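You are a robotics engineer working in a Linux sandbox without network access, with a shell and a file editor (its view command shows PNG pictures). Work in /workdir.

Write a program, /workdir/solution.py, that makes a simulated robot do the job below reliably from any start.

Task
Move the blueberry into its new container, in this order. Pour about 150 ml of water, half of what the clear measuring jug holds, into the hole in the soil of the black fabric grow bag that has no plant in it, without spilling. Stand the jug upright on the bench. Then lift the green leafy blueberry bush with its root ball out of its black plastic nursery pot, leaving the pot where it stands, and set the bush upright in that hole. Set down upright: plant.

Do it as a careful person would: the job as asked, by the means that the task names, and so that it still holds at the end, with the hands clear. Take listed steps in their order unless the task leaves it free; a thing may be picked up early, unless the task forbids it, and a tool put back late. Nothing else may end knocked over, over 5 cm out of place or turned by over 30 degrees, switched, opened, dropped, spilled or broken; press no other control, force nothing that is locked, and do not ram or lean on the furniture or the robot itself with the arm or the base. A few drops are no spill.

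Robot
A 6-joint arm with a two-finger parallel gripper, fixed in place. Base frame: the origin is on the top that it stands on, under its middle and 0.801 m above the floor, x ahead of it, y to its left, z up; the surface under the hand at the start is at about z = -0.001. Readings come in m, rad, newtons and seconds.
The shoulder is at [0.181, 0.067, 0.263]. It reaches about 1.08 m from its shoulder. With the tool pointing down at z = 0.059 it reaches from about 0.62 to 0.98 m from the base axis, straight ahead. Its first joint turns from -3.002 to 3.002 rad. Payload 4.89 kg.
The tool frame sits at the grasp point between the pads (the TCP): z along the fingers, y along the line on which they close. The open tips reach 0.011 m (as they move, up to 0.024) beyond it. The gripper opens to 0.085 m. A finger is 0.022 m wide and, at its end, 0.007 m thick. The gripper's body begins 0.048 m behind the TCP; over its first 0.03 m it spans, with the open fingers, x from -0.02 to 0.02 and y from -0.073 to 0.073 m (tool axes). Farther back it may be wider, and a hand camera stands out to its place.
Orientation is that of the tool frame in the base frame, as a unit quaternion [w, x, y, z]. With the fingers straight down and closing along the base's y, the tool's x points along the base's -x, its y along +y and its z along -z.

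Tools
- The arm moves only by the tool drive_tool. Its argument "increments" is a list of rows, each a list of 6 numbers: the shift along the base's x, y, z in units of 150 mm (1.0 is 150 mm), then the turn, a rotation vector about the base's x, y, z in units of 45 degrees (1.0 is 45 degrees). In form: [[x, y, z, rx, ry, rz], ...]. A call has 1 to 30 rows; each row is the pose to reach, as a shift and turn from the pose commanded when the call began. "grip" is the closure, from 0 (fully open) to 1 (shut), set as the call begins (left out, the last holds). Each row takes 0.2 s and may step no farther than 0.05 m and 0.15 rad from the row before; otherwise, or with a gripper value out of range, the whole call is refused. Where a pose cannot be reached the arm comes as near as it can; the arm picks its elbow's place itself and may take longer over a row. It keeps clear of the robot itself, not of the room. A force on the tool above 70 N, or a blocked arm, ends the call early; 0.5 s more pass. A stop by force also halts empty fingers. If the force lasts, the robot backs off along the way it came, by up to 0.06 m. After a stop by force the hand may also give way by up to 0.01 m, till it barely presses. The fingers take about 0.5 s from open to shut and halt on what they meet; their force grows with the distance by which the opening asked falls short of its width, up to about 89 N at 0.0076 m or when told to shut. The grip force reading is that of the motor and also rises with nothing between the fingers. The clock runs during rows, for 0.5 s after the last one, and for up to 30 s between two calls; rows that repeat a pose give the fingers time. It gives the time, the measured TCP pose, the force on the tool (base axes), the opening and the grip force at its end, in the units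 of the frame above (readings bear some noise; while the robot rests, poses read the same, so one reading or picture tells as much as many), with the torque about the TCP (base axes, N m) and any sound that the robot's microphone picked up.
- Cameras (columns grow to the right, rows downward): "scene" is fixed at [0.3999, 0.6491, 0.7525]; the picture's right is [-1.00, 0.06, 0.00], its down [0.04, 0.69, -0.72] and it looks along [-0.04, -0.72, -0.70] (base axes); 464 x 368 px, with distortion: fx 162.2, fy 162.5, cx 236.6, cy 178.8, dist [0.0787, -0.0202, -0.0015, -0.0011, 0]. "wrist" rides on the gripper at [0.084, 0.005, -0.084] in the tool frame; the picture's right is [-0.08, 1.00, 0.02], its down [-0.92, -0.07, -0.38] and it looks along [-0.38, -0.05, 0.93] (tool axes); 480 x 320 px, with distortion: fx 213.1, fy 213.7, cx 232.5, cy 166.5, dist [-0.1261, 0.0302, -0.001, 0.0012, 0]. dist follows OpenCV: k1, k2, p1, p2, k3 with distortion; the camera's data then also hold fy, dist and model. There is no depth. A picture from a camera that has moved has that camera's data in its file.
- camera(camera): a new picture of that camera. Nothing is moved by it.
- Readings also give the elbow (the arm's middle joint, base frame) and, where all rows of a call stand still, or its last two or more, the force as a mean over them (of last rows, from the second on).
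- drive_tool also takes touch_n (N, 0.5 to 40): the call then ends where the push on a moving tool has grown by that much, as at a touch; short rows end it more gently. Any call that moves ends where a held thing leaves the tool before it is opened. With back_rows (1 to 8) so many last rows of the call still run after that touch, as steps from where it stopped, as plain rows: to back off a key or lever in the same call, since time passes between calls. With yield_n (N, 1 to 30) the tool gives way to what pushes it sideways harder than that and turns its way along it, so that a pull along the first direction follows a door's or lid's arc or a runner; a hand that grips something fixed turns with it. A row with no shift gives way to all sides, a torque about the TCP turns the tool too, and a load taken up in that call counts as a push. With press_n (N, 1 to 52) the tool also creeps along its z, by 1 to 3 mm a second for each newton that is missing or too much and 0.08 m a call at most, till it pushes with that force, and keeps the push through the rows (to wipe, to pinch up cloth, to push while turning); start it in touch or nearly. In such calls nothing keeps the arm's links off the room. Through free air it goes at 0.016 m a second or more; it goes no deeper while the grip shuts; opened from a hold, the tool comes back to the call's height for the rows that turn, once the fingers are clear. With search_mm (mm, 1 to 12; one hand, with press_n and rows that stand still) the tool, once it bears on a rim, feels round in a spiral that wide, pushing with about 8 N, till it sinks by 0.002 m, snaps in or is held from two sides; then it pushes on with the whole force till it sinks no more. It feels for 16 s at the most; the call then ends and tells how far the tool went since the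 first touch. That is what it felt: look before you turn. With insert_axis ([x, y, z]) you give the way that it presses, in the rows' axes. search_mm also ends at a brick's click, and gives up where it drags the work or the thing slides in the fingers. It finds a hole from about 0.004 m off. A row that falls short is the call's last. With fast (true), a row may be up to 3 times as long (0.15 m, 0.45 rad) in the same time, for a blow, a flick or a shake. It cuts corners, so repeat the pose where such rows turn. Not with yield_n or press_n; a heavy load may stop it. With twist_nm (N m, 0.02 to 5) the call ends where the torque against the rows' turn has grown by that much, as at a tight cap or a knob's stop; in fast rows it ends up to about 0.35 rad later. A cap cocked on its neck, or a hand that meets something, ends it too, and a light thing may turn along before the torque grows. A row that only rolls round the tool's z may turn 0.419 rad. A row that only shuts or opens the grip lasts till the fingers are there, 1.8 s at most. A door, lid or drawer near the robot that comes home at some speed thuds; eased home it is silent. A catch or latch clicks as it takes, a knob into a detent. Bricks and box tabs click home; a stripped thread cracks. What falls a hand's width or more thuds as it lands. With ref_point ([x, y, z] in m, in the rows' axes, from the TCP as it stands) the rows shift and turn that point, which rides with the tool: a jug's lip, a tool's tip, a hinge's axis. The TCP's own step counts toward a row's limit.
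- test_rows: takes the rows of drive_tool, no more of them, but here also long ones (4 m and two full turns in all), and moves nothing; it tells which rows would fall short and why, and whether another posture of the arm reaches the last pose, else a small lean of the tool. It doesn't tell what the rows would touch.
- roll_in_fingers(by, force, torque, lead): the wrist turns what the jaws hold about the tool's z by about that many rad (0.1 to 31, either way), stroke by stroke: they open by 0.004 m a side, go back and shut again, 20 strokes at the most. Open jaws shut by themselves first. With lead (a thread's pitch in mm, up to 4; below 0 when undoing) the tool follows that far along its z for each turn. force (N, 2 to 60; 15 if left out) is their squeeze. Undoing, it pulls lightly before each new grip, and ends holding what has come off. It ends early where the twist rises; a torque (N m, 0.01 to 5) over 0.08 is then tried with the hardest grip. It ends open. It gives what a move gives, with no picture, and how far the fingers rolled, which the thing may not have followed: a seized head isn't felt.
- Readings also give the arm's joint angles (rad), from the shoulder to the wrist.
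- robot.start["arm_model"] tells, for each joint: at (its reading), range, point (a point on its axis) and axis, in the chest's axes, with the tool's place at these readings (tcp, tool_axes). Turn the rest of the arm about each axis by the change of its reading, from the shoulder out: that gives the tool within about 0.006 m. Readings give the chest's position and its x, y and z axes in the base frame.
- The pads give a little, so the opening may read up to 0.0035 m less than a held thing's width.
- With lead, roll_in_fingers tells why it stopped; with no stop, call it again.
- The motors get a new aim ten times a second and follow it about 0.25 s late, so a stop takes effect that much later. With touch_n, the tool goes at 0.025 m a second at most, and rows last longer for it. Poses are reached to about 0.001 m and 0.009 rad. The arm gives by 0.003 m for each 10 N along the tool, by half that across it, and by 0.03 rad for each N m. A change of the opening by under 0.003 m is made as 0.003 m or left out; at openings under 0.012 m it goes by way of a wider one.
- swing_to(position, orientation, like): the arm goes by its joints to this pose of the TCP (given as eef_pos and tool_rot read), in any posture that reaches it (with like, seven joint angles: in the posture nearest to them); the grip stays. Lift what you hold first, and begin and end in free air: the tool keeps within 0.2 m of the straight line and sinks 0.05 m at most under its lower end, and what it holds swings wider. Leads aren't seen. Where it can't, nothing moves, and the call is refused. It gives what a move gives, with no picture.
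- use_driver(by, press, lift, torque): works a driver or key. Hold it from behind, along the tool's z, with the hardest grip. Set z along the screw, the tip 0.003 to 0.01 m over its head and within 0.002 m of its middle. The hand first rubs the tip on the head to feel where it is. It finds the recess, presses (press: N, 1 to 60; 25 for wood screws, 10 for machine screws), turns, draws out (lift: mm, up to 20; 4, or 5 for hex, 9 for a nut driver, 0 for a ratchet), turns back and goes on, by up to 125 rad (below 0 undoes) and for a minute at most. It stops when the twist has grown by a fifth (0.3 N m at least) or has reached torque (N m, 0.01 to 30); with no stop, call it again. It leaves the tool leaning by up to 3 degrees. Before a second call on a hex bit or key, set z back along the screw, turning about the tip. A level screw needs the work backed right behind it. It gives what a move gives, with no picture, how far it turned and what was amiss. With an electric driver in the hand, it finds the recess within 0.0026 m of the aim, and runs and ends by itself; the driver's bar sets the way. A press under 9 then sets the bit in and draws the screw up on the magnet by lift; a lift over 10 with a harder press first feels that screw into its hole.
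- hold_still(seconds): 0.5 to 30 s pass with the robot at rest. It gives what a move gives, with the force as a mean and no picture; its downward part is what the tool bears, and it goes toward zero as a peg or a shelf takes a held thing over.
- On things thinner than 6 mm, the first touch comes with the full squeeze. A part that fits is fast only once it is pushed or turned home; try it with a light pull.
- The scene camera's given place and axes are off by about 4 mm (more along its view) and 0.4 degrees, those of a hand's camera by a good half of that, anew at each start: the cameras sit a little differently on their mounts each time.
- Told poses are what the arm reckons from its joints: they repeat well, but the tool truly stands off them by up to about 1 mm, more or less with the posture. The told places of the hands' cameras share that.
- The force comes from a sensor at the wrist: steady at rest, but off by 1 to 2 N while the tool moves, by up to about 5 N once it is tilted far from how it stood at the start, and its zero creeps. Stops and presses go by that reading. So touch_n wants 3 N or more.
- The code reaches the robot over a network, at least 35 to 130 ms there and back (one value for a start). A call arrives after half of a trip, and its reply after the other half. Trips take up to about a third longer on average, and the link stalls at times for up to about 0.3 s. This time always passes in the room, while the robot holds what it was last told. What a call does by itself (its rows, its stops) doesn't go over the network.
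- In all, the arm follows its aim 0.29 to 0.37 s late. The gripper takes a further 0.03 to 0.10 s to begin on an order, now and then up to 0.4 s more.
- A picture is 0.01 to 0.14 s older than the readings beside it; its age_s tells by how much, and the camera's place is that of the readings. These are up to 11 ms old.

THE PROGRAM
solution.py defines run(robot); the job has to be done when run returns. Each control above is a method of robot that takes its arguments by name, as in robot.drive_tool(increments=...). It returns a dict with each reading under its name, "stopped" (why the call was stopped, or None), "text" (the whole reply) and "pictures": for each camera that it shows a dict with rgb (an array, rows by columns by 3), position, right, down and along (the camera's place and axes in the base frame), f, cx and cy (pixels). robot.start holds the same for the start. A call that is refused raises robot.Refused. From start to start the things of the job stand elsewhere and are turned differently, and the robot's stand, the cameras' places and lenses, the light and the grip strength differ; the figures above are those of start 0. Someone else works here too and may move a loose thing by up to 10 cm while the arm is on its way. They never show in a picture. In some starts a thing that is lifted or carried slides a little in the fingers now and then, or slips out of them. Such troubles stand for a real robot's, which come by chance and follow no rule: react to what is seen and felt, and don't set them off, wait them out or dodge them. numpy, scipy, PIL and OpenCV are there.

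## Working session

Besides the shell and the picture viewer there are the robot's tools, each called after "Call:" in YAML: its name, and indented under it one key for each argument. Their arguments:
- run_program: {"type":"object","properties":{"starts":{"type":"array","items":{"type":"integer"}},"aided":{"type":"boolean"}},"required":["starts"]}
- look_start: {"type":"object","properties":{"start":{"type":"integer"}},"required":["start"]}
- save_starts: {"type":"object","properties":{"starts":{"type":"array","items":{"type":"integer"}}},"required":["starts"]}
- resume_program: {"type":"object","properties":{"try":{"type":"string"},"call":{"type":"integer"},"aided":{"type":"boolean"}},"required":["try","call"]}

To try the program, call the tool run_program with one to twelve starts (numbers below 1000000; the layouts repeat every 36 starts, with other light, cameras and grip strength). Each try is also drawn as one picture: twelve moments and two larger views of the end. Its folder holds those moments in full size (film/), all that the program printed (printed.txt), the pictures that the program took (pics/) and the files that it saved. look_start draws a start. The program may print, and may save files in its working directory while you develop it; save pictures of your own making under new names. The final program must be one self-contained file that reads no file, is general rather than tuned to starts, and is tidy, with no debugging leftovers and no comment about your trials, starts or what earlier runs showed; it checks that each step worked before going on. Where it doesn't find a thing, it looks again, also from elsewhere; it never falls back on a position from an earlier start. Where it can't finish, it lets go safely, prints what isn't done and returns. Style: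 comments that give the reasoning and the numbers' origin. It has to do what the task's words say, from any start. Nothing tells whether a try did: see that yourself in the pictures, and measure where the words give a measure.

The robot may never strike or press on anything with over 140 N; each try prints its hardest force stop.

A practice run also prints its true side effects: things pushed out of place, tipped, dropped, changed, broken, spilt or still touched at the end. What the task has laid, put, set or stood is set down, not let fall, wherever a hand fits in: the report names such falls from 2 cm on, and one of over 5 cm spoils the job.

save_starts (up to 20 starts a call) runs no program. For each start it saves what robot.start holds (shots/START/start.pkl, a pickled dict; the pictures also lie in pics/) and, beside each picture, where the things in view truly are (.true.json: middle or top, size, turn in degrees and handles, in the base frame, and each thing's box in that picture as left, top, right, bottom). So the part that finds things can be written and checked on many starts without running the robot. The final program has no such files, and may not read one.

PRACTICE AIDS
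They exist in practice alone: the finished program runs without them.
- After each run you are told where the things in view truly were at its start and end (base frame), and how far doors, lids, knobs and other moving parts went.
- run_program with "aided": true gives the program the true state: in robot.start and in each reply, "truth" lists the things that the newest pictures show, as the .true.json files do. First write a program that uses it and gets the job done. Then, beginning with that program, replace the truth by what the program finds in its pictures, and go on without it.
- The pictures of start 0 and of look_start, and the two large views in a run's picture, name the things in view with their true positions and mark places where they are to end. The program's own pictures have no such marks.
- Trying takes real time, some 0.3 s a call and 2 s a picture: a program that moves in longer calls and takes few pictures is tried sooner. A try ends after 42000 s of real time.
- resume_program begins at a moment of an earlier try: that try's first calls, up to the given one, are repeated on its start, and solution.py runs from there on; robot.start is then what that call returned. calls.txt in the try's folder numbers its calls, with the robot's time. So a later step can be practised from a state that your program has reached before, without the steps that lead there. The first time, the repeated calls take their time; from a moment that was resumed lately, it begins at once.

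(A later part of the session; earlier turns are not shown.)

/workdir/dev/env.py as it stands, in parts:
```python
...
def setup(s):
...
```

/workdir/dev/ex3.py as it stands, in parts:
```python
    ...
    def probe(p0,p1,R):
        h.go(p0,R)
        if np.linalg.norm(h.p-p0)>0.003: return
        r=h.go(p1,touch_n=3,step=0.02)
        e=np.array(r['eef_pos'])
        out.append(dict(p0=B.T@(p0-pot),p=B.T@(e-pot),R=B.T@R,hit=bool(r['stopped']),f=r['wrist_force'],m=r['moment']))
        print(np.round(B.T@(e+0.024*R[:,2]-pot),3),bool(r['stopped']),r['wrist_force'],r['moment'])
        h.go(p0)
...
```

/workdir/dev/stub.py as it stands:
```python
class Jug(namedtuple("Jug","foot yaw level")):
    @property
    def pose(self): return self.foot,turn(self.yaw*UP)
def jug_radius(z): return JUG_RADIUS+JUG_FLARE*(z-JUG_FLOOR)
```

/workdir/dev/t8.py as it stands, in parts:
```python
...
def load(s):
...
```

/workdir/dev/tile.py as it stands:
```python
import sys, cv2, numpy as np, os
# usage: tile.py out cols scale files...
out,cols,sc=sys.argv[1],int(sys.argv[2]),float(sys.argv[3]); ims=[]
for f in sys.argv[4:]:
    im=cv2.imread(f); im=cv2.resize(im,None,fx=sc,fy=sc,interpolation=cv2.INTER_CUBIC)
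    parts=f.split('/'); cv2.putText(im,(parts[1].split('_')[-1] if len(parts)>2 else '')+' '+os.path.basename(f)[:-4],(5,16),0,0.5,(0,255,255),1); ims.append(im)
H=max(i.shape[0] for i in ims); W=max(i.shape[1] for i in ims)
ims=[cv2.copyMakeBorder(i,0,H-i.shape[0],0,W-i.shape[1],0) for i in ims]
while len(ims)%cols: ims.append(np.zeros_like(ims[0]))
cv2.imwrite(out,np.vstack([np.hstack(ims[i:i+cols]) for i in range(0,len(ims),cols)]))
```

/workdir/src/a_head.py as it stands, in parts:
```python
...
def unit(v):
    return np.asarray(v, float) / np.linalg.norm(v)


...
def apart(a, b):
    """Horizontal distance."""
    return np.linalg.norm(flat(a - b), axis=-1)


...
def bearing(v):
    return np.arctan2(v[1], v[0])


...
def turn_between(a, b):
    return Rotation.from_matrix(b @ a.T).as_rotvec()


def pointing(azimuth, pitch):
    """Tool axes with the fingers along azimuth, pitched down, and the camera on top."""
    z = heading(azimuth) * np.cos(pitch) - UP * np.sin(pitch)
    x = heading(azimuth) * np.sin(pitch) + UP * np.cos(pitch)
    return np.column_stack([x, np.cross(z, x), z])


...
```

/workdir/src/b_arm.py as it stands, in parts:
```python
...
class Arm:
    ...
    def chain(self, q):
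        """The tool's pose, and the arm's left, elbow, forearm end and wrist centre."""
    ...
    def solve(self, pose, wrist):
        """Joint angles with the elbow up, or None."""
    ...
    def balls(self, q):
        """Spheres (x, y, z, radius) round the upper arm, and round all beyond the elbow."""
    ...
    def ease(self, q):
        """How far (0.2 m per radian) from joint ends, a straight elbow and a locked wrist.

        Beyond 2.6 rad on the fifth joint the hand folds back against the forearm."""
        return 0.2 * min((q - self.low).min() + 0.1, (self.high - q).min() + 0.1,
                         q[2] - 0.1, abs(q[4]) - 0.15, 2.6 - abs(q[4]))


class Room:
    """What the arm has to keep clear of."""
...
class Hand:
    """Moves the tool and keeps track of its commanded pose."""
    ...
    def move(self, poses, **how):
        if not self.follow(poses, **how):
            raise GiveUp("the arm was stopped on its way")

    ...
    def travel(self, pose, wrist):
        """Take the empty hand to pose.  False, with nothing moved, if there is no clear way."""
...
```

View /workdir/runs/017_start10/film.png

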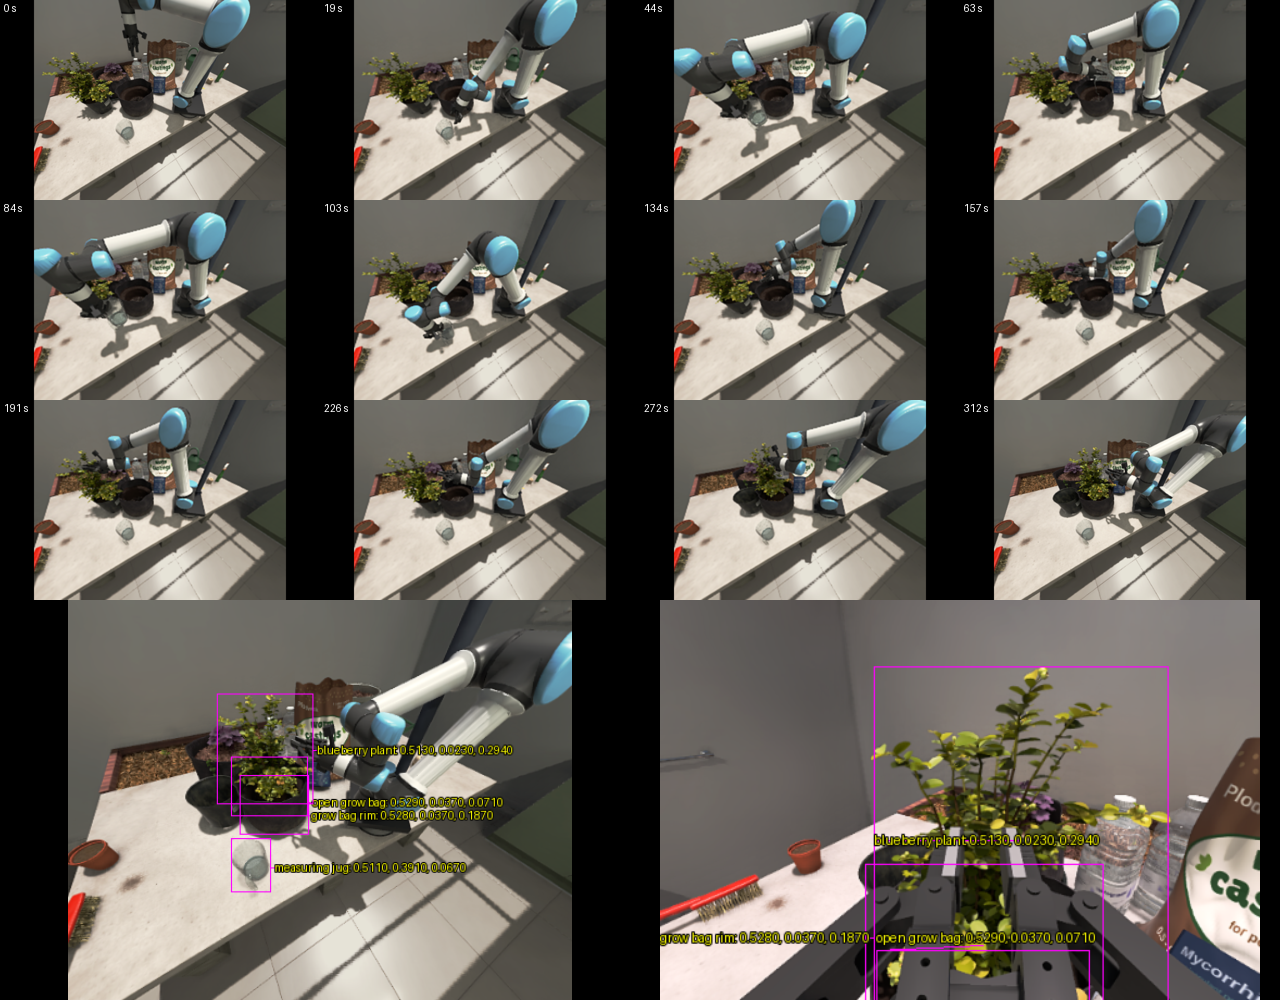

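```bash
cd /workdir && grep -n "" runs/017_start10/log.txt | awk -F: '$1>=78' | cut -c1-200 | sed 's/stopped in row/SIR/; s/the force on the tool changed by as much a/touch/; s/   */ /g' | awk 'NR<75'; tail -n 3 runs/017_start10/log.txt | cut -c1-300
```

```text
78: drive 155.1 [0.6988, 0.0649, 0.4011] [-0.8, 7.6, 0.1] 0.0853 0.1 {} ([0.9, 0.11, 0.254], -141.0, 0) 
79: hold_ 156.1 [0.6987, 0.0648, 0.4011] [-0.81, 7.69, 0.14] 0.0853 0.1 {} ([0.9, 0.11, 0.254], -141.0, 0) 
80: drive 157.4 [0.7011, 0.0566, 0.4011] [-1.4, 8.0, 0.6] 0.0853 0.0 {} ([0.9, 0.11, 0.254], -141.0, 0) 
81: hold_ 158.4 [0.7011, 0.0566, 0.401] [-1.39, 7.83, 0.64] 0.0853 0.1 {} ([0.9, 0.11, 0.254], -141.0, 0) 
82: drive 159.8 [0.7005, 0.0535, 0.3765] [-1.6, 6.9, 0.9] 0.0853 0.1 {} ([0.9, 0.11, 0.254], -141.0, 0) 
83: drive 161.4 [0.7005, 0.0535, 0.3765] [-1.61, 7.0, 0.87] 0.0195 0.1 {'grip': 0.765} ([0.9, 0.11, 0.254], -141.0, 0) 
84: hold_ 162.9 [0.7005, 0.0535, 0.3765] [-1.62, 7.05, 0.91] 0.0195 0.0 {} ([0.9, 0.11, 0.254], -141.0, 0) 
85: drive 170.0 [0.8477, 0.1113, 0.3955] [-1.5, 7.0, 1.0] 0.0201 0.0 {'touch_n': 3.5} ([0.9, 0.111, 0.254], -141.0, 0) 
86: drive 171.4 [0.8475, 0.1115, 0.3954] [-2.22, 8.03, 0.73] 0.0037 11.6 {'grip': 0.974} ([0.9, 0.11, 0.254], -141.0, 0) 
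87: drive 175.5 [0.9146, 0.1374, 0.4331] [-3.7, 5.4, -4.6] 0.0 0.3 {} ([0.927, 0.12, 0.261], -142.0, 6) 
88: drive 176.7 [0.9142, 0.1381, 0.4321] [-3.87, 5.22, -4.65] 0.0195 0.1 {'grip': 0.765} ([0.924, 0.124, 0.261], -144.0, 6) 
89: drive 177.5 [0.9142, 0.1381, 0.432] [-3.91, 5.21, -4.6] 0.0195 0.0 {} ([0.924, 0.124, 0.261], -144.0, 6) 
90: drive 178.7 [0.9097, 0.1351, 0.4313] [-3.2, 6.2, -6.2] 0.0205 1.0 {'touch_n': 3.5} ([0.922, 0.123, 0.26], -145.0, 5) SIR 1: touch 
91: drive 179.8 [0.9165, 0.1394, 0.4375] [-0.3, 6.6, -21.3] 0.0205 0.7 {} ([0.917, 0.124, 0.264], -145.0, 8) 
92: drive 184.6 [0.8274, 0.1038, 0.4406] [-1.5, 7.0, -22.1] 0.0205 1.1 {'touch_n': 3.5} ([0.827, 0.094, 0.265], -143.0, 9) SIR 3: touch 
93: drive 186.0 [0.8406, 0.1083, 0.4351] [-4.9, 6.1, 1.7] 0.0211 2.9 {} ([0.831, 0.095, 0.264], -143.0, 10) 
94: drive 187.8 [0.8207, 0.1014, 0.4316] [-3.9, 6.7, 0.5] 0.0208 1.9 {'touch_n': 3.5} ([0.82, 0.091, 0.262], -143.0, 7) SIR 1: touch 
95: drive 189.0 [0.8339, 0.1122, 0.4351] [-1.1, 6.4, -15.1] 0.0205 0.6 {} ([0.827, 0.097, 0.264], -143.0, 9) 
96: drive 190.6 [0.8206, 0.1074, 0.4342] [-1.9, 6.4, -9.7] 0.0205 0.9 {'touch_n': 3.5} ([0.817, 0.093, 0.263], -143.0, 8) SIR 1: touch 
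97: drive 192.0 [0.8396, 0.1012, 0.4361] [-2.6, 7.6, -11.9] 0.0201 0.9 {} ([0.829, 0.089, 0.265], -145.0, 10) 
98: drive 193.2 [0.8351, 0.0995, 0.4364] [-3.5, 6.9, -3.0] 0.0205 0.7 {'touch_n': 3.5} ([0.825, 0.088, 0.264], -145.0, 10) SIR 1: touch 
99: drive 197.8 [0.7616, 0.0753, 0.438] [3.5, 8.7, -17.3] 0.0201 0.1 {} ([0.784, 0.074, 0.273], -144.0, 3) 
100: drive 200.1 [0.7322, 0.0651, 0.4393] [6.0, 9.2, -23.5] 0.0205 1.4 {} ([0.781, 0.073, 0.27], -141.0, 3) 
101: drive 202.5 [0.4976, 0.0109, 0.353] [-0.6, 4.6, 2.0] 0.0201 0.0 {} ([0.792, 0.083, 0.257], -137.0, 2) 
102: hold_ 203.5 [0.4974, 0.011, 0.3526] [-0.6, 4.81, 2.04] 0.0201 0.1 {} ([0.792, 0.083, 0.257], -137.0, 2) 
103: drive 205.4 [0.4637, 0.18, 0.3185] [-0.3, 4.4, 2.0] 0.0201 0.1 {} ([0.792, 0.083, 0.257], -137.0, 2) 
104: hold_ 206.5 [0.4636, 0.18, 0.318] [-0.16, 4.38, 2.0] 0.0201 0.1 {} ([0.792, 0.083, 0.257], -137.0, 2) 
105: drive 208.2 [0.539, 0.2139, 0.383] [0.2, 2.4, 2.2] 0.0201 0.2 {} ([0.792, 0.083, 0.257], -137.0, 2) 
106: hold_ 209.2 [0.5389, 0.2139, 0.3832] [0.04, 2.41, 1.89] 0.0201 0.0 {} ([0.792, 0.083, 0.257], -137.0, 2) 
107: drive 211.6 [0.5955, 0.1862, 0.4034] [0.0, 6.1, 1.2] 0.0201 0.1 {} ([0.792, 0.083, 0.257], -137.0, 2) 
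108: hold_ 212.6 [0.5955, 0.1861, 0.4033] [-0.28, 6.18, 1.17] 0.0201 0.1 {} ([0.792, 0.083, 0.257], -137.0, 2) 
109: drive 213.9 [0.5853, 0.1579, 0.4035] [-0.8, 6.0, 1.1] 0.0201 0.1 {} ([0.792, 0.083, 0.257], -137.0, 2) 
110: hold_ 214.9 [0.5853, 0.158, 0.4034] [-0.51, 5.99, 1.06] 0.0201 0.1 {} ([0.792, 0.083, 0.257], -137.0, 2) 
111: drive 216.2 [0.5801, 0.1287, 0.4033] [0.1, 7.0, 1.1] 0.0201 0.1 {} ([0.792, 0.083, 0.257], -137.0, 2) 
112: hold_ 217.2 [0.5801, 0.1288, 0.4034] [0.17, 7.08, 1.08] 0.0201 0.1 {} ([0.792, 0.083, 0.257], -137.0, 2) 
113: drive 218.5 [0.5786, 0.0989, 0.4035] [-0.6, 6.4, 1.5] 0.0201 0.1 {} ([0.792, 0.083, 0.257], -137.0, 2) 
114: hold_ 219.6 [0.5786, 0.0989, 0.4032] [-0.81, 6.66, 1.38] 0.0201 0.0 {} ([0.792, 0.083, 0.257], -137.0, 2) 
115: drive 220.9 [0.5792, 0.0903, 0.4035] [-0.2, 6.9, 1.3] 0.0201 0.1 {} ([0.792, 0.083, 0.257], -137.0, 2) 
116: hold_ 221.9 [0.5792, 0.0903, 0.4034] [-0.43, 6.88, 1.25] 0.0201 0.0 {} ([0.792, 0.083, 0.257], -137.0, 2) 
117: drive 223.2 [0.5784, 0.1024, 0.4033] [-0.5, 5.8, 1.1] 0.0201 0.0 {} ([0.792, 0.083, 0.257], -137.0, 2) 
118: hold_ 224.2 [0.5784, 0.1023, 0.4033] [-0.51, 5.87, 1.01] 0.0201 0.0 {} ([0.792, 0.083, 0.257], -137.0, 2) 
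119: drive 225.6 [0.5787, 0.0938, 0.4035] [-1.0, 6.9, 1.2] 0.0201 0.0 {} ([0.792, 0.083, 0.257], -137.0, 2) 
120: hold_ 226.6 [0.5787, 0.0937, 0.4034] [-0.8, 6.83, 1.12] 0.0201 0.0 {} ([0.792, 0.083, 0.257], -137.0, 2) 
121: drive 228.3 [0.5967, 0.0119, 0.3793] [-1.2, 7.2, 0.4] 0.0201 0.2 {} ([0.792, 0.083, 0.257], -137.0, 2) 
122: drive 229.4 [0.5975, 0.0123, 0.3793] [-1.62, 7.38, 0.53] 0.0201 0.1 {'grip': 0.765} ([0.792, 0.083, 0.257], -137.0, 2) 
123: hold_ 230.9 [0.5975, 0.0123, 0.3793] [-1.68, 7.4, 0.6] 0.0201 0.0 {} ([0.792, 0.083, 0.257], -137.0, 2) 
124: drive 238.0 [0.7402, 0.0815, 0.3982] [-1.6, 7.5, 0.7] 0.0201 0.0 {'touch_n': 3.5} ([0.792, 0.083, 0.256], -136.0, 2) 
125: drive 239.4 [0.7399, 0.0814, 0.3981] [-1.71, 7.32, 0.92] 0.0037 20.4 {'grip': 0.974} ([0.791, 0.084, 0.256], -136.0, 2) 
126: drive 242.5 [0.7905, 0.0982, 0.4303] [-3.0, 6.8, -13.4] 0.0031 20.1 {} ([0.823, 0.094, 0.264], -136.0, 9) 
127: drive 247.9 [0.7914, 0.0978, 0.6134] [-0.8, 6.1, -21.6] 0.0031 19.9 {} ([0.819, 0.085, 0.436], -149.0, 9) 
128: drive 249.2 [0.7909, 0.0983, 0.6418] [-1.1, 6.3, -21.6] 0.0031 20.0 {} ([0.816, 0.084, 0.464], -153.0, 10) 
129: hold_ 251.7 [0.7912, 0.0983, 0.6423] [-1.12, 6.37, -21.1] 0.0031 19.8 {} ([0.817, 0.083, 0.465], -153.0, 9) 
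130: hold_ 252.8 [0.7912, 0.0983, 0.6423] [-1.12, 6.37, -21.12] 0.0031 20.3 {} ([0.817, 0.083, 0.465], -153.0, 9) 
131: drive 257.5 [0.5579, 0.0364, 0.7023] [0.1, 5.0, -20.9] 0.0031 20.4 {} ([0.571, 0.01, 0.525], 178.0, 10) 
132: drive 258.3 [0.5451, 0.0331, 0.7021] [0.5, 5.2, -21.0] 0.0031 20.1 {} ([0.556, 0.007, 0.524], 176.0, 10) 
133: hold_ 260.9 [0.5454, 0.0331, 0.7019] [0.21, 5.14, -20.95] 0.0031 19.9 {} ([0.557, 0.007, 0.524], 176.0, 10) 
134: drive 263.1 [0.5452, 0.0335, 0.6125] [-0.3, 5.3, -20.5] 0.0031 19.7 {} ([0.556, 0.008, 0.434], 176.0, 10) 
135: hold_ 265.7 [0.5454, 0.0334, 0.6125] [0.03, 5.28, -20.55] 0.0031 19.6 {} ([0.556, 0.008, 0.435], 176.0, 10) 
136: drive 272.0 [0.5452, 0.0326, 0.4807] [-0.1, 4.5, -16.7] 0.0031 19.9 {'touch_n': 6.51} ([0.557, 0.007, 0.303], 176.0, 10) SIR 4: touch 
137: hold_ 273.5 [0.5451, 0.0327, 0.4809] [-0.25, 4.45, -17.06] 0.0031 19.9 {} ([0.557, 0.007, 0.303], 176.0, 10) 
138: drive 274.6 [0.5456, 0.0328, 0.4797] [-0.6, 5.3, -14.5] 0.0031 20.3 {'touch_n': 6.51} ([0.558, 0.007, 0.302], 176.0, 10) SIR 1: touch 
139: hold_ 276.2 [0.5456, 0.0328, 0.48] [-0.64, 5.32, -15.16] 0.0031 19.9 {} ([0.558, 0.007, 0.303], 176.0, 10) 
140: drive 277.4 [0.5313, 0.0405, 0.4766] [-1.2, 5.6, -10.3] 0.0031 20.2 {} ([0.551, 0.011, 0.3], 175.0, 7) 
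141: hold_ 278.5 [0.5313, 0.0404, 0.4764] [-1.21, 5.47, -9.23] 0.0031 19.5 {} ([0.551, 0.011, 0.3], 175.0, 7) 
142: drive 279.7 [0.5197, 0.0467, 0.4738] [-0.7, 4.8, -6.5] 0.0031 20.6 {} ([0.544, 0.014, 0.299], 175.0, 5) 
143: hold_ 280.7 [0.5197, 0.0466, 0.4738] [-0.96, 5.03, -6.58] 0.0031 19.2 {} ([0.544, 0.014, 0.299], 175.0, 5) 
144: drive 282.1 [0.509, 0.0532, 0.4707] [-1.4, 4.6, -2.1] 0.0031 20.3 {} ([0.538, 0.018, 0.297], 175.0, 3) 
145: hold_ 283.1 [0.5091, 0.0533, 0.4706] [-1.71, 4.7, -1.4] 0.0031 19.7 {} ([0.538, 0.018, 0.297], 175.0, 3) 
146: drive 284.4 [0.4975, 0.0589, 0.4681] [-1.4, 5.5, 0.5] 0.0031 20.2 {} ([0.531, 0.021, 0.296], 175.0, 2) 
147: hold_ 285.4 [0.4976, 0.0587, 0.4682] [-1.14, 5.26, 0.13] 0.0031 19.5 {} ([0.531, 0.021, 0.296], 175.0, 2) 
148: drive 286.2 [0.4976, 0.0587, 0.4682] [-1.4, 5.3, 0.1] 0.0031 19.5 {} ([0.531, 0.021, 0.296], 175.0, 2) 
149: hold_ 287.3 [0.4977, 0.0587, 0.4682] [-1.18, 5.28, 0.18] 0.0031 20.4 {} ([0.531, 0.021, 0.296], 175.0, 2) 
150: drive 288.1 [0.4972, 0.0588, 0.4678] [-1.5, 5.8, 2.9] 0.0031 20.1 {} ([0.531, 0.021, 0.295], 175.0, 2) 
151: drive 291.1 [0.4972, 0.0588, 0.467] [-0.03, 5.23, 1.21] 0.0208 1.9 {'grip': 0.765} ([0.515, 0.021, 0.294], 174.0, 1) 
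   drive 305.8 [0.4755, 0.0615, 0.463] [0.3, 6.4, 1.3] 0.0195 0.6 {} ([0.514, 0.023, 0.294], 174.0, 1)  
   drive 311.2 [0.3644, 0.1068, 0.4482] [0.4, 5.2, 2.5] 0.0192 0.1 {'touch_n': 3.5} ([0.513, 0.023, 0.294], 175.0, 1)  ["out of reach, approached as far as the arm can: row 4 (row 4: the arm would meet the robot's body; short by 0."]
   drive 312.1 [0.3644, 0.1067, 0.4482] [0.0, 5.4, 2.2] 0.0192 0.1 {} ([0.513, 0.023, 0.294], 175.0, 1)  ["out of reach, approached as far as the arm can: row 1 (row 1: the arm would meet the robot's body; short by 0."]
```

```bash
cd /workdir && cat runs/016_start0/log.txt runs/016_start2/log.txt | sed -E 's/ \| [0-9.]+ [0-9]+ \| [0-9.]+ [0-9]+ \|/ |/g' | cut -c1-120; grep -h "0.974\|'grip': 1.0" runs/017_start{0,3}/log.txt | awk '{print $9,$10,$12}' | tr '\n' ';'; python dev/tile.py dev/a.png 3 1 shots/{0,10,3,7,20,31}/pics/000_scene.png; python - <<'E'
import pickle
for s in (0,10,3,7,20,31):
    d=pickle.load(open(f'/workdir/shots/{s}/start.pkl','rb')); print(s,d['pictures']['scene']['position'])
print(d['text'][:1500]); print(d['arm_model'].keys(), d.keys())
E
```

```text
in 0.0 [-0.1, 1.1, 3.5]
(0.003,) || 0.0037 31 | 0.0037 31
(0.002,) || 0.0037 40 | 0.0037 39
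(0.0018,) || 0.0037 41 | 0.0037 41
(0, 0.002) || 0.0037 85 | 0.0037 84 || 0.0037 40 | 0.0037 40
(0, 0.0031) || 0.0037 44 | 0.0037 44 || 0.0037 43 | 0.0037 43
(0.008, 0.002) || 0.0076 0 | 0.0076 0 || 0.0037 58 | 0.0037 58
(0.0055, 0.002) || 0.0037 76 | 0.0037 76 || 0.0037 75 | 0.0037 76
(0.003, 0.0018) || 0.0037 29 | 0.0037 29 || 0.0037 85 | 0.0037 85
(0.0025,) || 0.0037 34 | 0.0037 34
(0.003,) || 0.0037 84 | 0.0037 85
in 0.0 [0.0, -0.5, 8.3]
(0.003,) || 0.0035 75 | 0.0035 75
(0.002,) || 0.0035 75 | 0.0035 75
(0.0018,) || 0.0035 75 | 0.0035 75
(0, 0.002) || 0.0035 40 | 0.0035 40 || 0.0035 40 | 0.0035 40
(0, 0.0031) || 0.0035 74 | 0.0035 75 || 0.0035 28 | 0.0035 28
(0.008, 0.002) || 0.0081 0 | 0.0081 0 || 0.0035 41 | 0.0035 40
(0.0055, 0.002) || 0.0065 0 | 0.0065 0 || 0.0035 55 | 0.0035 55
(0.003, 0.0018) || 0.0035 40 | 0.0035 39 || 0.0035 39 | 0.0035 39
(0.0025,) || 0.0035 56 | 0.0035 57
(0.003,) || 0.0035 35 | 0.0035 35
0.0044 86.2 1.0};0.0037 84.4 0.974};0.0037 85.2 1.0};0.0037 84.8 0.974};0.0037 84.5 0.974};0.0037 84.2 1.0};0.0037 84.7 0.974};0.0037 84.4 0.974};0.0037 84.4 1.0};0.0037 84.7 0.974};0.0037 83.9 0.974};0.0037 84.5 1.0};0.0037 84.5 0.974};0.0037 50.4 0.974};0.0037 50.7 1.0};0.0037 50.7 0.974};0.0037 38.3 0.974};0.0036 55.8 1.0};0.0048 57.4 1.0};0.0036 31.2 0.974};0 [0.3999 0.6491 0.7525]
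10 [0.2202 0.6492 0.7472]
3 [0.2199 0.4991 0.7482]
7 [0.0501 0.649  0.9107]
20 [0.0499 0.649  0.7469]
31 [0.3997 0.6491 0.7523]
clock: 0.0
eef_pos: [0.5429, -0.0268, 0.5031]
tool_rot: [0.0, 0.0, 1.0, 0.0]
wrist_force: [0.0, 0.0, 0.0]
moment: [0.0, 0.0, 0.0]
finger_gap: 0.0851
gripper_force: 0.0
joint angles: [-0.337, -0.054, 0.0, 1.478, 1.424, 1.571, -0.337]
elbow: [0.04, 0.014, 0.6871]
chest position: [0.0001, 0.0001, 0.2631]
chest axes: [[1.0, 0.0, 0.0], [0.0, 1.0, 0.0], [0.0, 0.0, 1.0]]
dict_keys(['at', 'range', 'point', 'axis', 'slides', 'tcp', 'tool_axes']) dict_keys(['stopped', 'text', 'clock', 'eef_pos', 'tool_rot', 'wrist_force', 'moment', 'finger_gap', 'gripper_force', 'joint angles', 'elbow', 'chest position', 'chest axes', 'pictures', 'arm_model'])
```

View /workdir/dev/a.png

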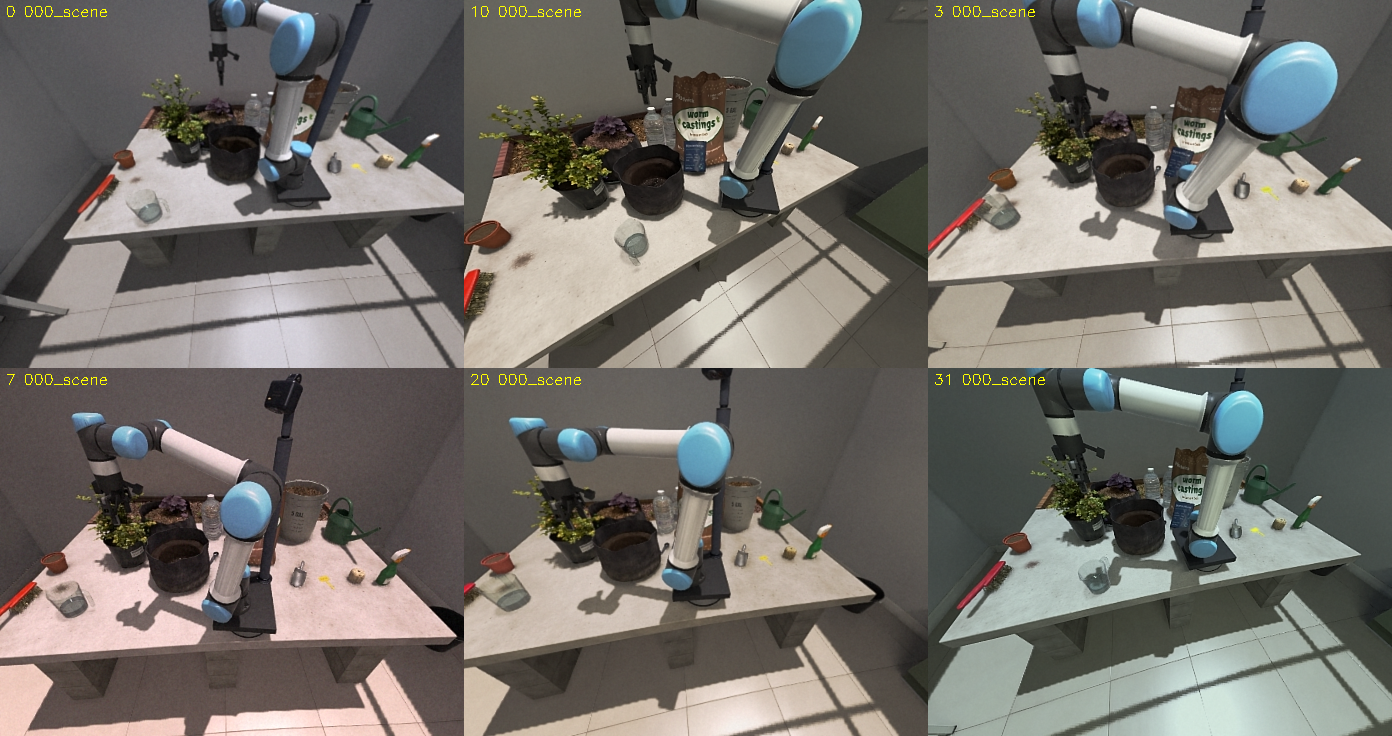

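```bash
cd /workdir && cat > dev/t9.py <<'E'
exec(open('/workdir/dev/env.py').read())
from scipy.optimize import least_squares
def ray(s,u,v):
    p=pickle.load(open(f'/workdir/shots/{s}/start.pkl','rb'))['pictures']['scene']
    x,y=cv2.undistortPoints(np.array([[[u,v]]],float),np.array([[p['f'],0,p['cx']],[0,p['fy'],p['cy']],[0,0,1]]),np.array(p['dist']))[0,0]
    return np.array(p['position']),unit(x*np.array(p['right'])+y*np.array(p['down'])+p['along'])
R=[ray(*a) for a in [(0,312,143),(0,362,10),(0,337,80),(7,263,205),(7,285,72),(20,250,180),(20,260,42),(3,302,14),(31,310,27),(10,311,145)]]
f=lambda p:[np.cross(p-o[:2],unit(d[:2])) for o,d in R]
r=least_squares(f,[0,0]); print(r.x,np.array(f(r.x)))
for a in [(7,283,27),(7,295,8),(7,268,35),(7,285,45)]:
    o,d=ray(*a); print(o+d*(r.x[1]-o[1])/d[1])
print(setup(0)[0].arm.root)
E
python dev/t9.py 2>&1 | grep -v -i deprec; grep -n "out of reach" runs/017_start*/log.txt | cut -c1-120; tail -n 5 runs/017_start10/calls.txt | cut -c1-300
```

```text
  f=lambda p:[np.cross(p-o[:2],unit(d[:2])) for o,d in R]
[-0.065 -0.131] [-0.007 -0.003 -0.009 -0.    -0.015 -0.004 -0.014  0.063 -0.007 -0.004]
[-0.054 -0.131  0.878]
[-0.08  -0.131  0.918]
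[-0.014 -0.131  0.86 ]
[-0.067 -0.131  0.836]
[0.06  0.    0.263]
runs/017_start0/log.txt:136:   drive 258.8 [0.3193, 0.0771, 0.4588] [0.7, 0.7, 3.7] 0.02 0.0 {} ([0.332, -0.261, 0.3], 1
runs/017_start0/log.txt:139:   drive 267.7 [0.3683, 0.0302, 0.7886] [1.7, 2.5, 3.6] 0.0851 0.0 {} ([0.332, -0.261, 0.3],
runs/017_start10/log.txt:163:   drive 311.2 [0.3644, 0.1068, 0.4482] [0.4, 5.2, 2.5] 0.0192 0.1 {'touch_n': 3.5} ([0.513
runs/017_start10/log.txt:164:   drive 312.1 [0.3644, 0.1067, 0.4482] [0.0, 5.4, 2.2] 0.0192 0.1 {} ([0.513, 0.023, 0.294
runs/017_start3/log.txt:134:   drive 277.6 [0.3168, 0.0524, 0.4246] [1.3, -2.4, 0.4] 0.02 0.0 {} ([0.351, -0.244, 0.295]
194 302.3 s drive_tool
195 304.3 s drive_tool
196 305.8 s drive_tool
197 311.2 s drive_tool
198 312.1 s drive_tool
```

```bash
cd /workdir && sed -i 's/(3,302,14)/(3,330,10)/' dev/t9.py && python dev/t9.py 2>&1 | tail -6 | head -2; cat > dev/ex14.py <<'E'
import pickle
def run(robot):
    rnd=np.random.default_rng(0); room=Room(); hand=Hand(robot,room); out=[]
    hand.move([(np.array([0.55,0.0,0.62]),hand.pose[1])])
    print(hand.travel((np.array([0.45,-0.1,0.62]),pointing(-0.9,0.0)),-1))
    while len(out)<700:
        pose=(np.array([rnd.uniform(0.2,0.5),rnd.uniform(-0.3,0.3),rnd.uniform(0.38,0.85)]),None)
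        az=bearing(pose[0]-hand.arm.root)+rnd.uniform(-1.3,0.2); pose=(pose[0],pointing(az,rnd.uniform(-0.15,0.5)))
        q=hand.arm.solve(pose,-1)
        if q is None or hand.arm.ease(q)<-0.03: continue
        way=[hand.arm.chain(x)[0] for x in np.linspace(hand.joints,q,11)[1:]]
        rows=[[*((p-hand.pose[0])/0.15),*(turn_between(hand.pose[1],r)/(np.pi/4))] for p,r in way]
        r=robot.test_rows(increments=np.array(rows).tolist()); out.append((hand.joints,q,r['text']))
        if len(out)==1: print(r.keys())
    pickle.dump(out,open('probe.pkl','wb'))
E
cat src/a_head.py src/b_arm.py dev/ex14.py > solution.py
```

```text
[-0.073 -0.133] [-0.001  0.003 -0.003  0.007 -0.007  0.004 -0.007  0.001 -0.001  0.003]
[-0.055 -0.133  0.878]
```

Call:
run_program:
  starts: [0]
  aided: true

```text
start 0: the program ran to its end; ended at 35 s after 704 calls; force stops 0; side effects: none; picture: runs/018_start0/film.png
truly, at the start (base frame, m): measuring jug middle [0.791, 0.129, 0.072], turned 176.0 degrees; open grow bag middle [0.355, -0.256, 0.076], turned -178.0 degrees; potting bench top [0.127, -0.35, -0.001], turned -178.0 degrees; blueberry plant middle [0.692, -0.417, 0.26], turned -178.0 degrees; planting hole top [0.355, -0.255, 0.04], turned -178.0 degrees; grow bag rim middle [0.354, -0.256, 0.193]
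truly, at the end (base frame, m): measuring jug middle [0.791, 0.129, 0.072], turned 176.0 degrees; open grow bag middle [0.355, -0.256, 0.076], turned -178.0 degrees; potting bench top [0.127, -0.35, -0.001], turned -178.0 degrees; blueberry plant middle [0.692, -0.417, 0.26], turned -178.0 degrees
True
dict_keys(['stopped', 'text', 'every row is in reach', 'truth', 'pictures'])
```

```bash
cd /workdir && cat > dev/t9.py <<'E'
exec(open('/workdir/dev/env.py').read())
import re,collections
O=pickle.load(open('/workdir/runs/018_start0/probe.pkl','rb'))
C=collections.Counter(re.sub(r'[-0-9.]+','#',t)[:150] for _,_,t in O)
for k,v in C.most_common(4): print(v,k)
hand,T=setup(0); M=np.array([-0.073,-0.133,0])
rows=[]
for _,q,t in O:
    bad=bool(re.search(r'\b10\b',t.split('(')[0])) 
    (tcp,ax),(left,elbow,end,centre)=hand.arm.chain(q)
    up,rest=hand.arm.balls(q); be=np.linalg.norm(up[:,None,:3]-rest[None,10:,:3],axis=2)
    rows.append((bad,'body' in t,apart(rest[:8,:3],M).min(),apart(up[:,:3],M).min(),(be-rest[10:,3]).min()-0.06,elbow[2],*q))
R=np.array(rows,float); print(R[:,0].sum())
print([t for _,_,t in O if 'body' in t][:2])
b=R[R[:,0]==1]; g=R[R[:,0]==0]
print('good closest',np.sort(g[:,2])[:12],np.sort(g[:,3])[:5],np.sort(g[:,4])[:5]); print(b[np.argsort(-b[:,2])][:14])
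E
python dev/t9.py
```

```text
598 every row is in reach
19 would fall short: row #, #, #, # (row #: the arm would meet the robot's body; short by # m and # rad; another posture of the arm reaches the last pose
15 would fall short: row #, #, #, #, # (row #: the arm would meet the robot's body; short by # m and # rad; another posture of the arm reaches the last p
14 would fall short: row # (row #: the arm would meet the robot's body; short by # m and # rad; another posture of the arm reaches the last pose)
95.0
["would fall short: row 6, 7, 8, 9, 10 (row 6: the arm would meet the robot's body; short by 0.01 m and 0.017 rad; another posture of the arm reaches the last pose)", "would fall short: row 6 (row 6: the arm would meet the robot's body; short by 0.091 m and 4.381 rad; another posture of the arm reaches the last pose)"]
good closest [0.041 0.05  0.052 0.052 0.056 0.058 0.058 0.06  0.062 0.063 0.063 0.063] [0.078 0.112 0.125 0.134 0.136] [0.021 0.029 0.032 0.045 0.046]
[[ 1.     1.     0.39   0.251  0.182  0.636  0.598  0.498  0.456  4.509 -2.663  1.112]
 [ 1.     0.     0.351  0.294  0.168  0.645  0.076  0.454  0.358  4.378 -2.626  1.092]
 [ 1.     0.     0.34   0.295  0.167  0.65   0.056  0.426  0.319  4.142 -2.714  1.291]
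 [ 1.     1.     0.33   0.234  0.18   0.664  0.76   0.34   0.533  4.567 -2.613  0.95 ]
 [ 1.     1.     0.308  0.206  0.187  0.67   1.002  0.291  0.778  4.508 -2.659  1.238]
 [ 1.     0.     0.298  0.305  0.165  0.663 -0.124  0.342  0.319  4.469 -2.58   0.821]
 [ 1.     0.     0.296  0.284  0.179  0.671  0.22   0.286  0.639  4.413 -2.726  1.194]
 [ 1.     1.     0.28   0.255  0.174  0.678  0.55   0.221  0.665  4.266 -2.737  1.313]
 [ 1.     1.     0.267  0.227  0.159  0.681  0.821  0.186  0.411  4.448 -2.503  0.752]
 [ 1.     0.     0.249  0.305  0.187  0.68  -0.125  0.2    0.976  4.585 -2.74   1.282]
 [ 1.     1.     0.244  0.18   0.185  0.684  1.219  0.142  0.836  4.551 -2.666  1.093]
 [ 1.     0.     0.243  0.315  0.179  0.677 -0.363  0.226  0.334  4.7   -2.374  0.434]
 [ 1.     0.     0.242  0.307  0.178  0.681 -0.155  0.182  0.789  4.402 -2.672  1.249]
 [ 1.     0.     0.232  0.318  0.163  0.679 -0.44   0.205  0.448  4.418 -2.59   0.871]]
```

```bash
cd /workdir && cat >> dev/t9.py <<'E'
print('-----')
k=(R[:,8]>1.3)&(abs(R[:,10])<2.6)
for lo in np.arange(0,0.2,0.015):
    m=k&(R[:,2]>=lo)&(R[:,2]<lo+0.015); print('%.3f'%lo,m.sum(),R[m,0].sum())
b=R[k&(R[:,0]==1)]; print(b[np.argsort(-b[:,2])][:8])
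g=R[k&(R[:,0]==0)]; print(g[np.argsort(g[:,2])][:5])
E
python dev/t9.py | sed -n '/-----/,$p'
```

```text
-----
0.000 3 3.0
0.015 11 11.0
0.030 14 14.0
0.045 10 4.0
0.060 18 3.0
0.075 17 2.0
0.090 23 1.0
0.105 30 0.0
0.120 24 0.0
0.135 31 0.0
0.150 67 0.0
0.165 67 0.0
0.180 153 0.0
0.195 5 0.0
[[ 1.     1.     0.096  0.085  0.198  0.673  1.193 -0.268  1.442 -1.012 -2.409  0.483]
 [ 1.     1.     0.083  0.053  0.147  0.658  1.239 -0.38   2.062 -0.644 -2.47   0.636]
 [ 1.     1.     0.077  0.059  0.215  0.657  1.203 -0.387  1.534 -0.711 -2.471  0.227]
 [ 1.     1.     0.066  0.095  0.243  0.665  1.054 -0.331  1.607 -0.317 -2.555  0.019]
 [ 1.     1.     0.064  0.073  0.217  0.641  1.119 -0.476  1.594 -0.649 -2.55   0.163]
 [ 1.     1.     0.062  0.074  0.163  0.621  1.12  -0.569  2.027 -0.362 -2.176  0.144]
 [ 1.     1.     0.055  0.146  0.219  0.666  0.776 -0.319  1.914 -0.01  -2.499  0.027]
 [ 1.     1.     0.054  0.084  0.188  0.604  1.056 -0.638  1.785 -0.752 -2.306  0.224]]
[[ 0.     0.     0.05   0.179  0.19   0.658  0.555 -0.379  1.852 -0.457 -1.806  0.087]
 [ 0.     0.     0.052  0.187  0.214  0.619  0.504 -0.579  1.789 -0.329 -2.317 -0.022]
 [ 0.     0.     0.052  0.185  0.194  0.653  0.511 -0.41   1.735 -0.712 -2.071  0.237]
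 [ 0.     0.     0.056  0.16   0.18   0.666  0.695 -0.322  2.09   0.016 -2.587  0.154]
 [ 0.     0.     0.058  0.191  0.221  0.615  0.48  -0.593  1.565 -0.557 -2.213 -0.025]]
```

```bash
cd /workdir && cat > dev/show.py <<'E'
import pickle,sys,cv2,numpy as np
# show.py out cols scale run:tag,tag ...
out,cols,sc=sys.argv[1],int(sys.argv[2]),float(sys.argv[3]); I=[]
for a in sys.argv[4:]:
    r,t=a.split(':')
    for k,d in enumerate(pickle.load(open(f'/workdir/runs/{r}/data.pkl','rb'))):
        if d['tag'] in t.split(','):
            im=cv2.resize(d['pic']['rgb'][...,::-1],(int(480*sc),int(320*sc)),interpolation=cv2.INTER_AREA if sc<1 else cv2.INTER_CUBIC); cv2.putText(im,f"{r[9:]} {d['tag']} {k}",(3,12),0,0.45,(0,255,255)); I.append(im)
I+=[I[0]*0]*(-len(I)%cols)
cv2.imwrite(out,np.vstack([np.hstack(I[i:i+cols]) for i in range(0,len(I),cols)]))
E
python dev/show.py dev/a.png 4 0.85 017_start0:survey,jug,above,held,jug2,bag,pot
```

```text
(no output)
```

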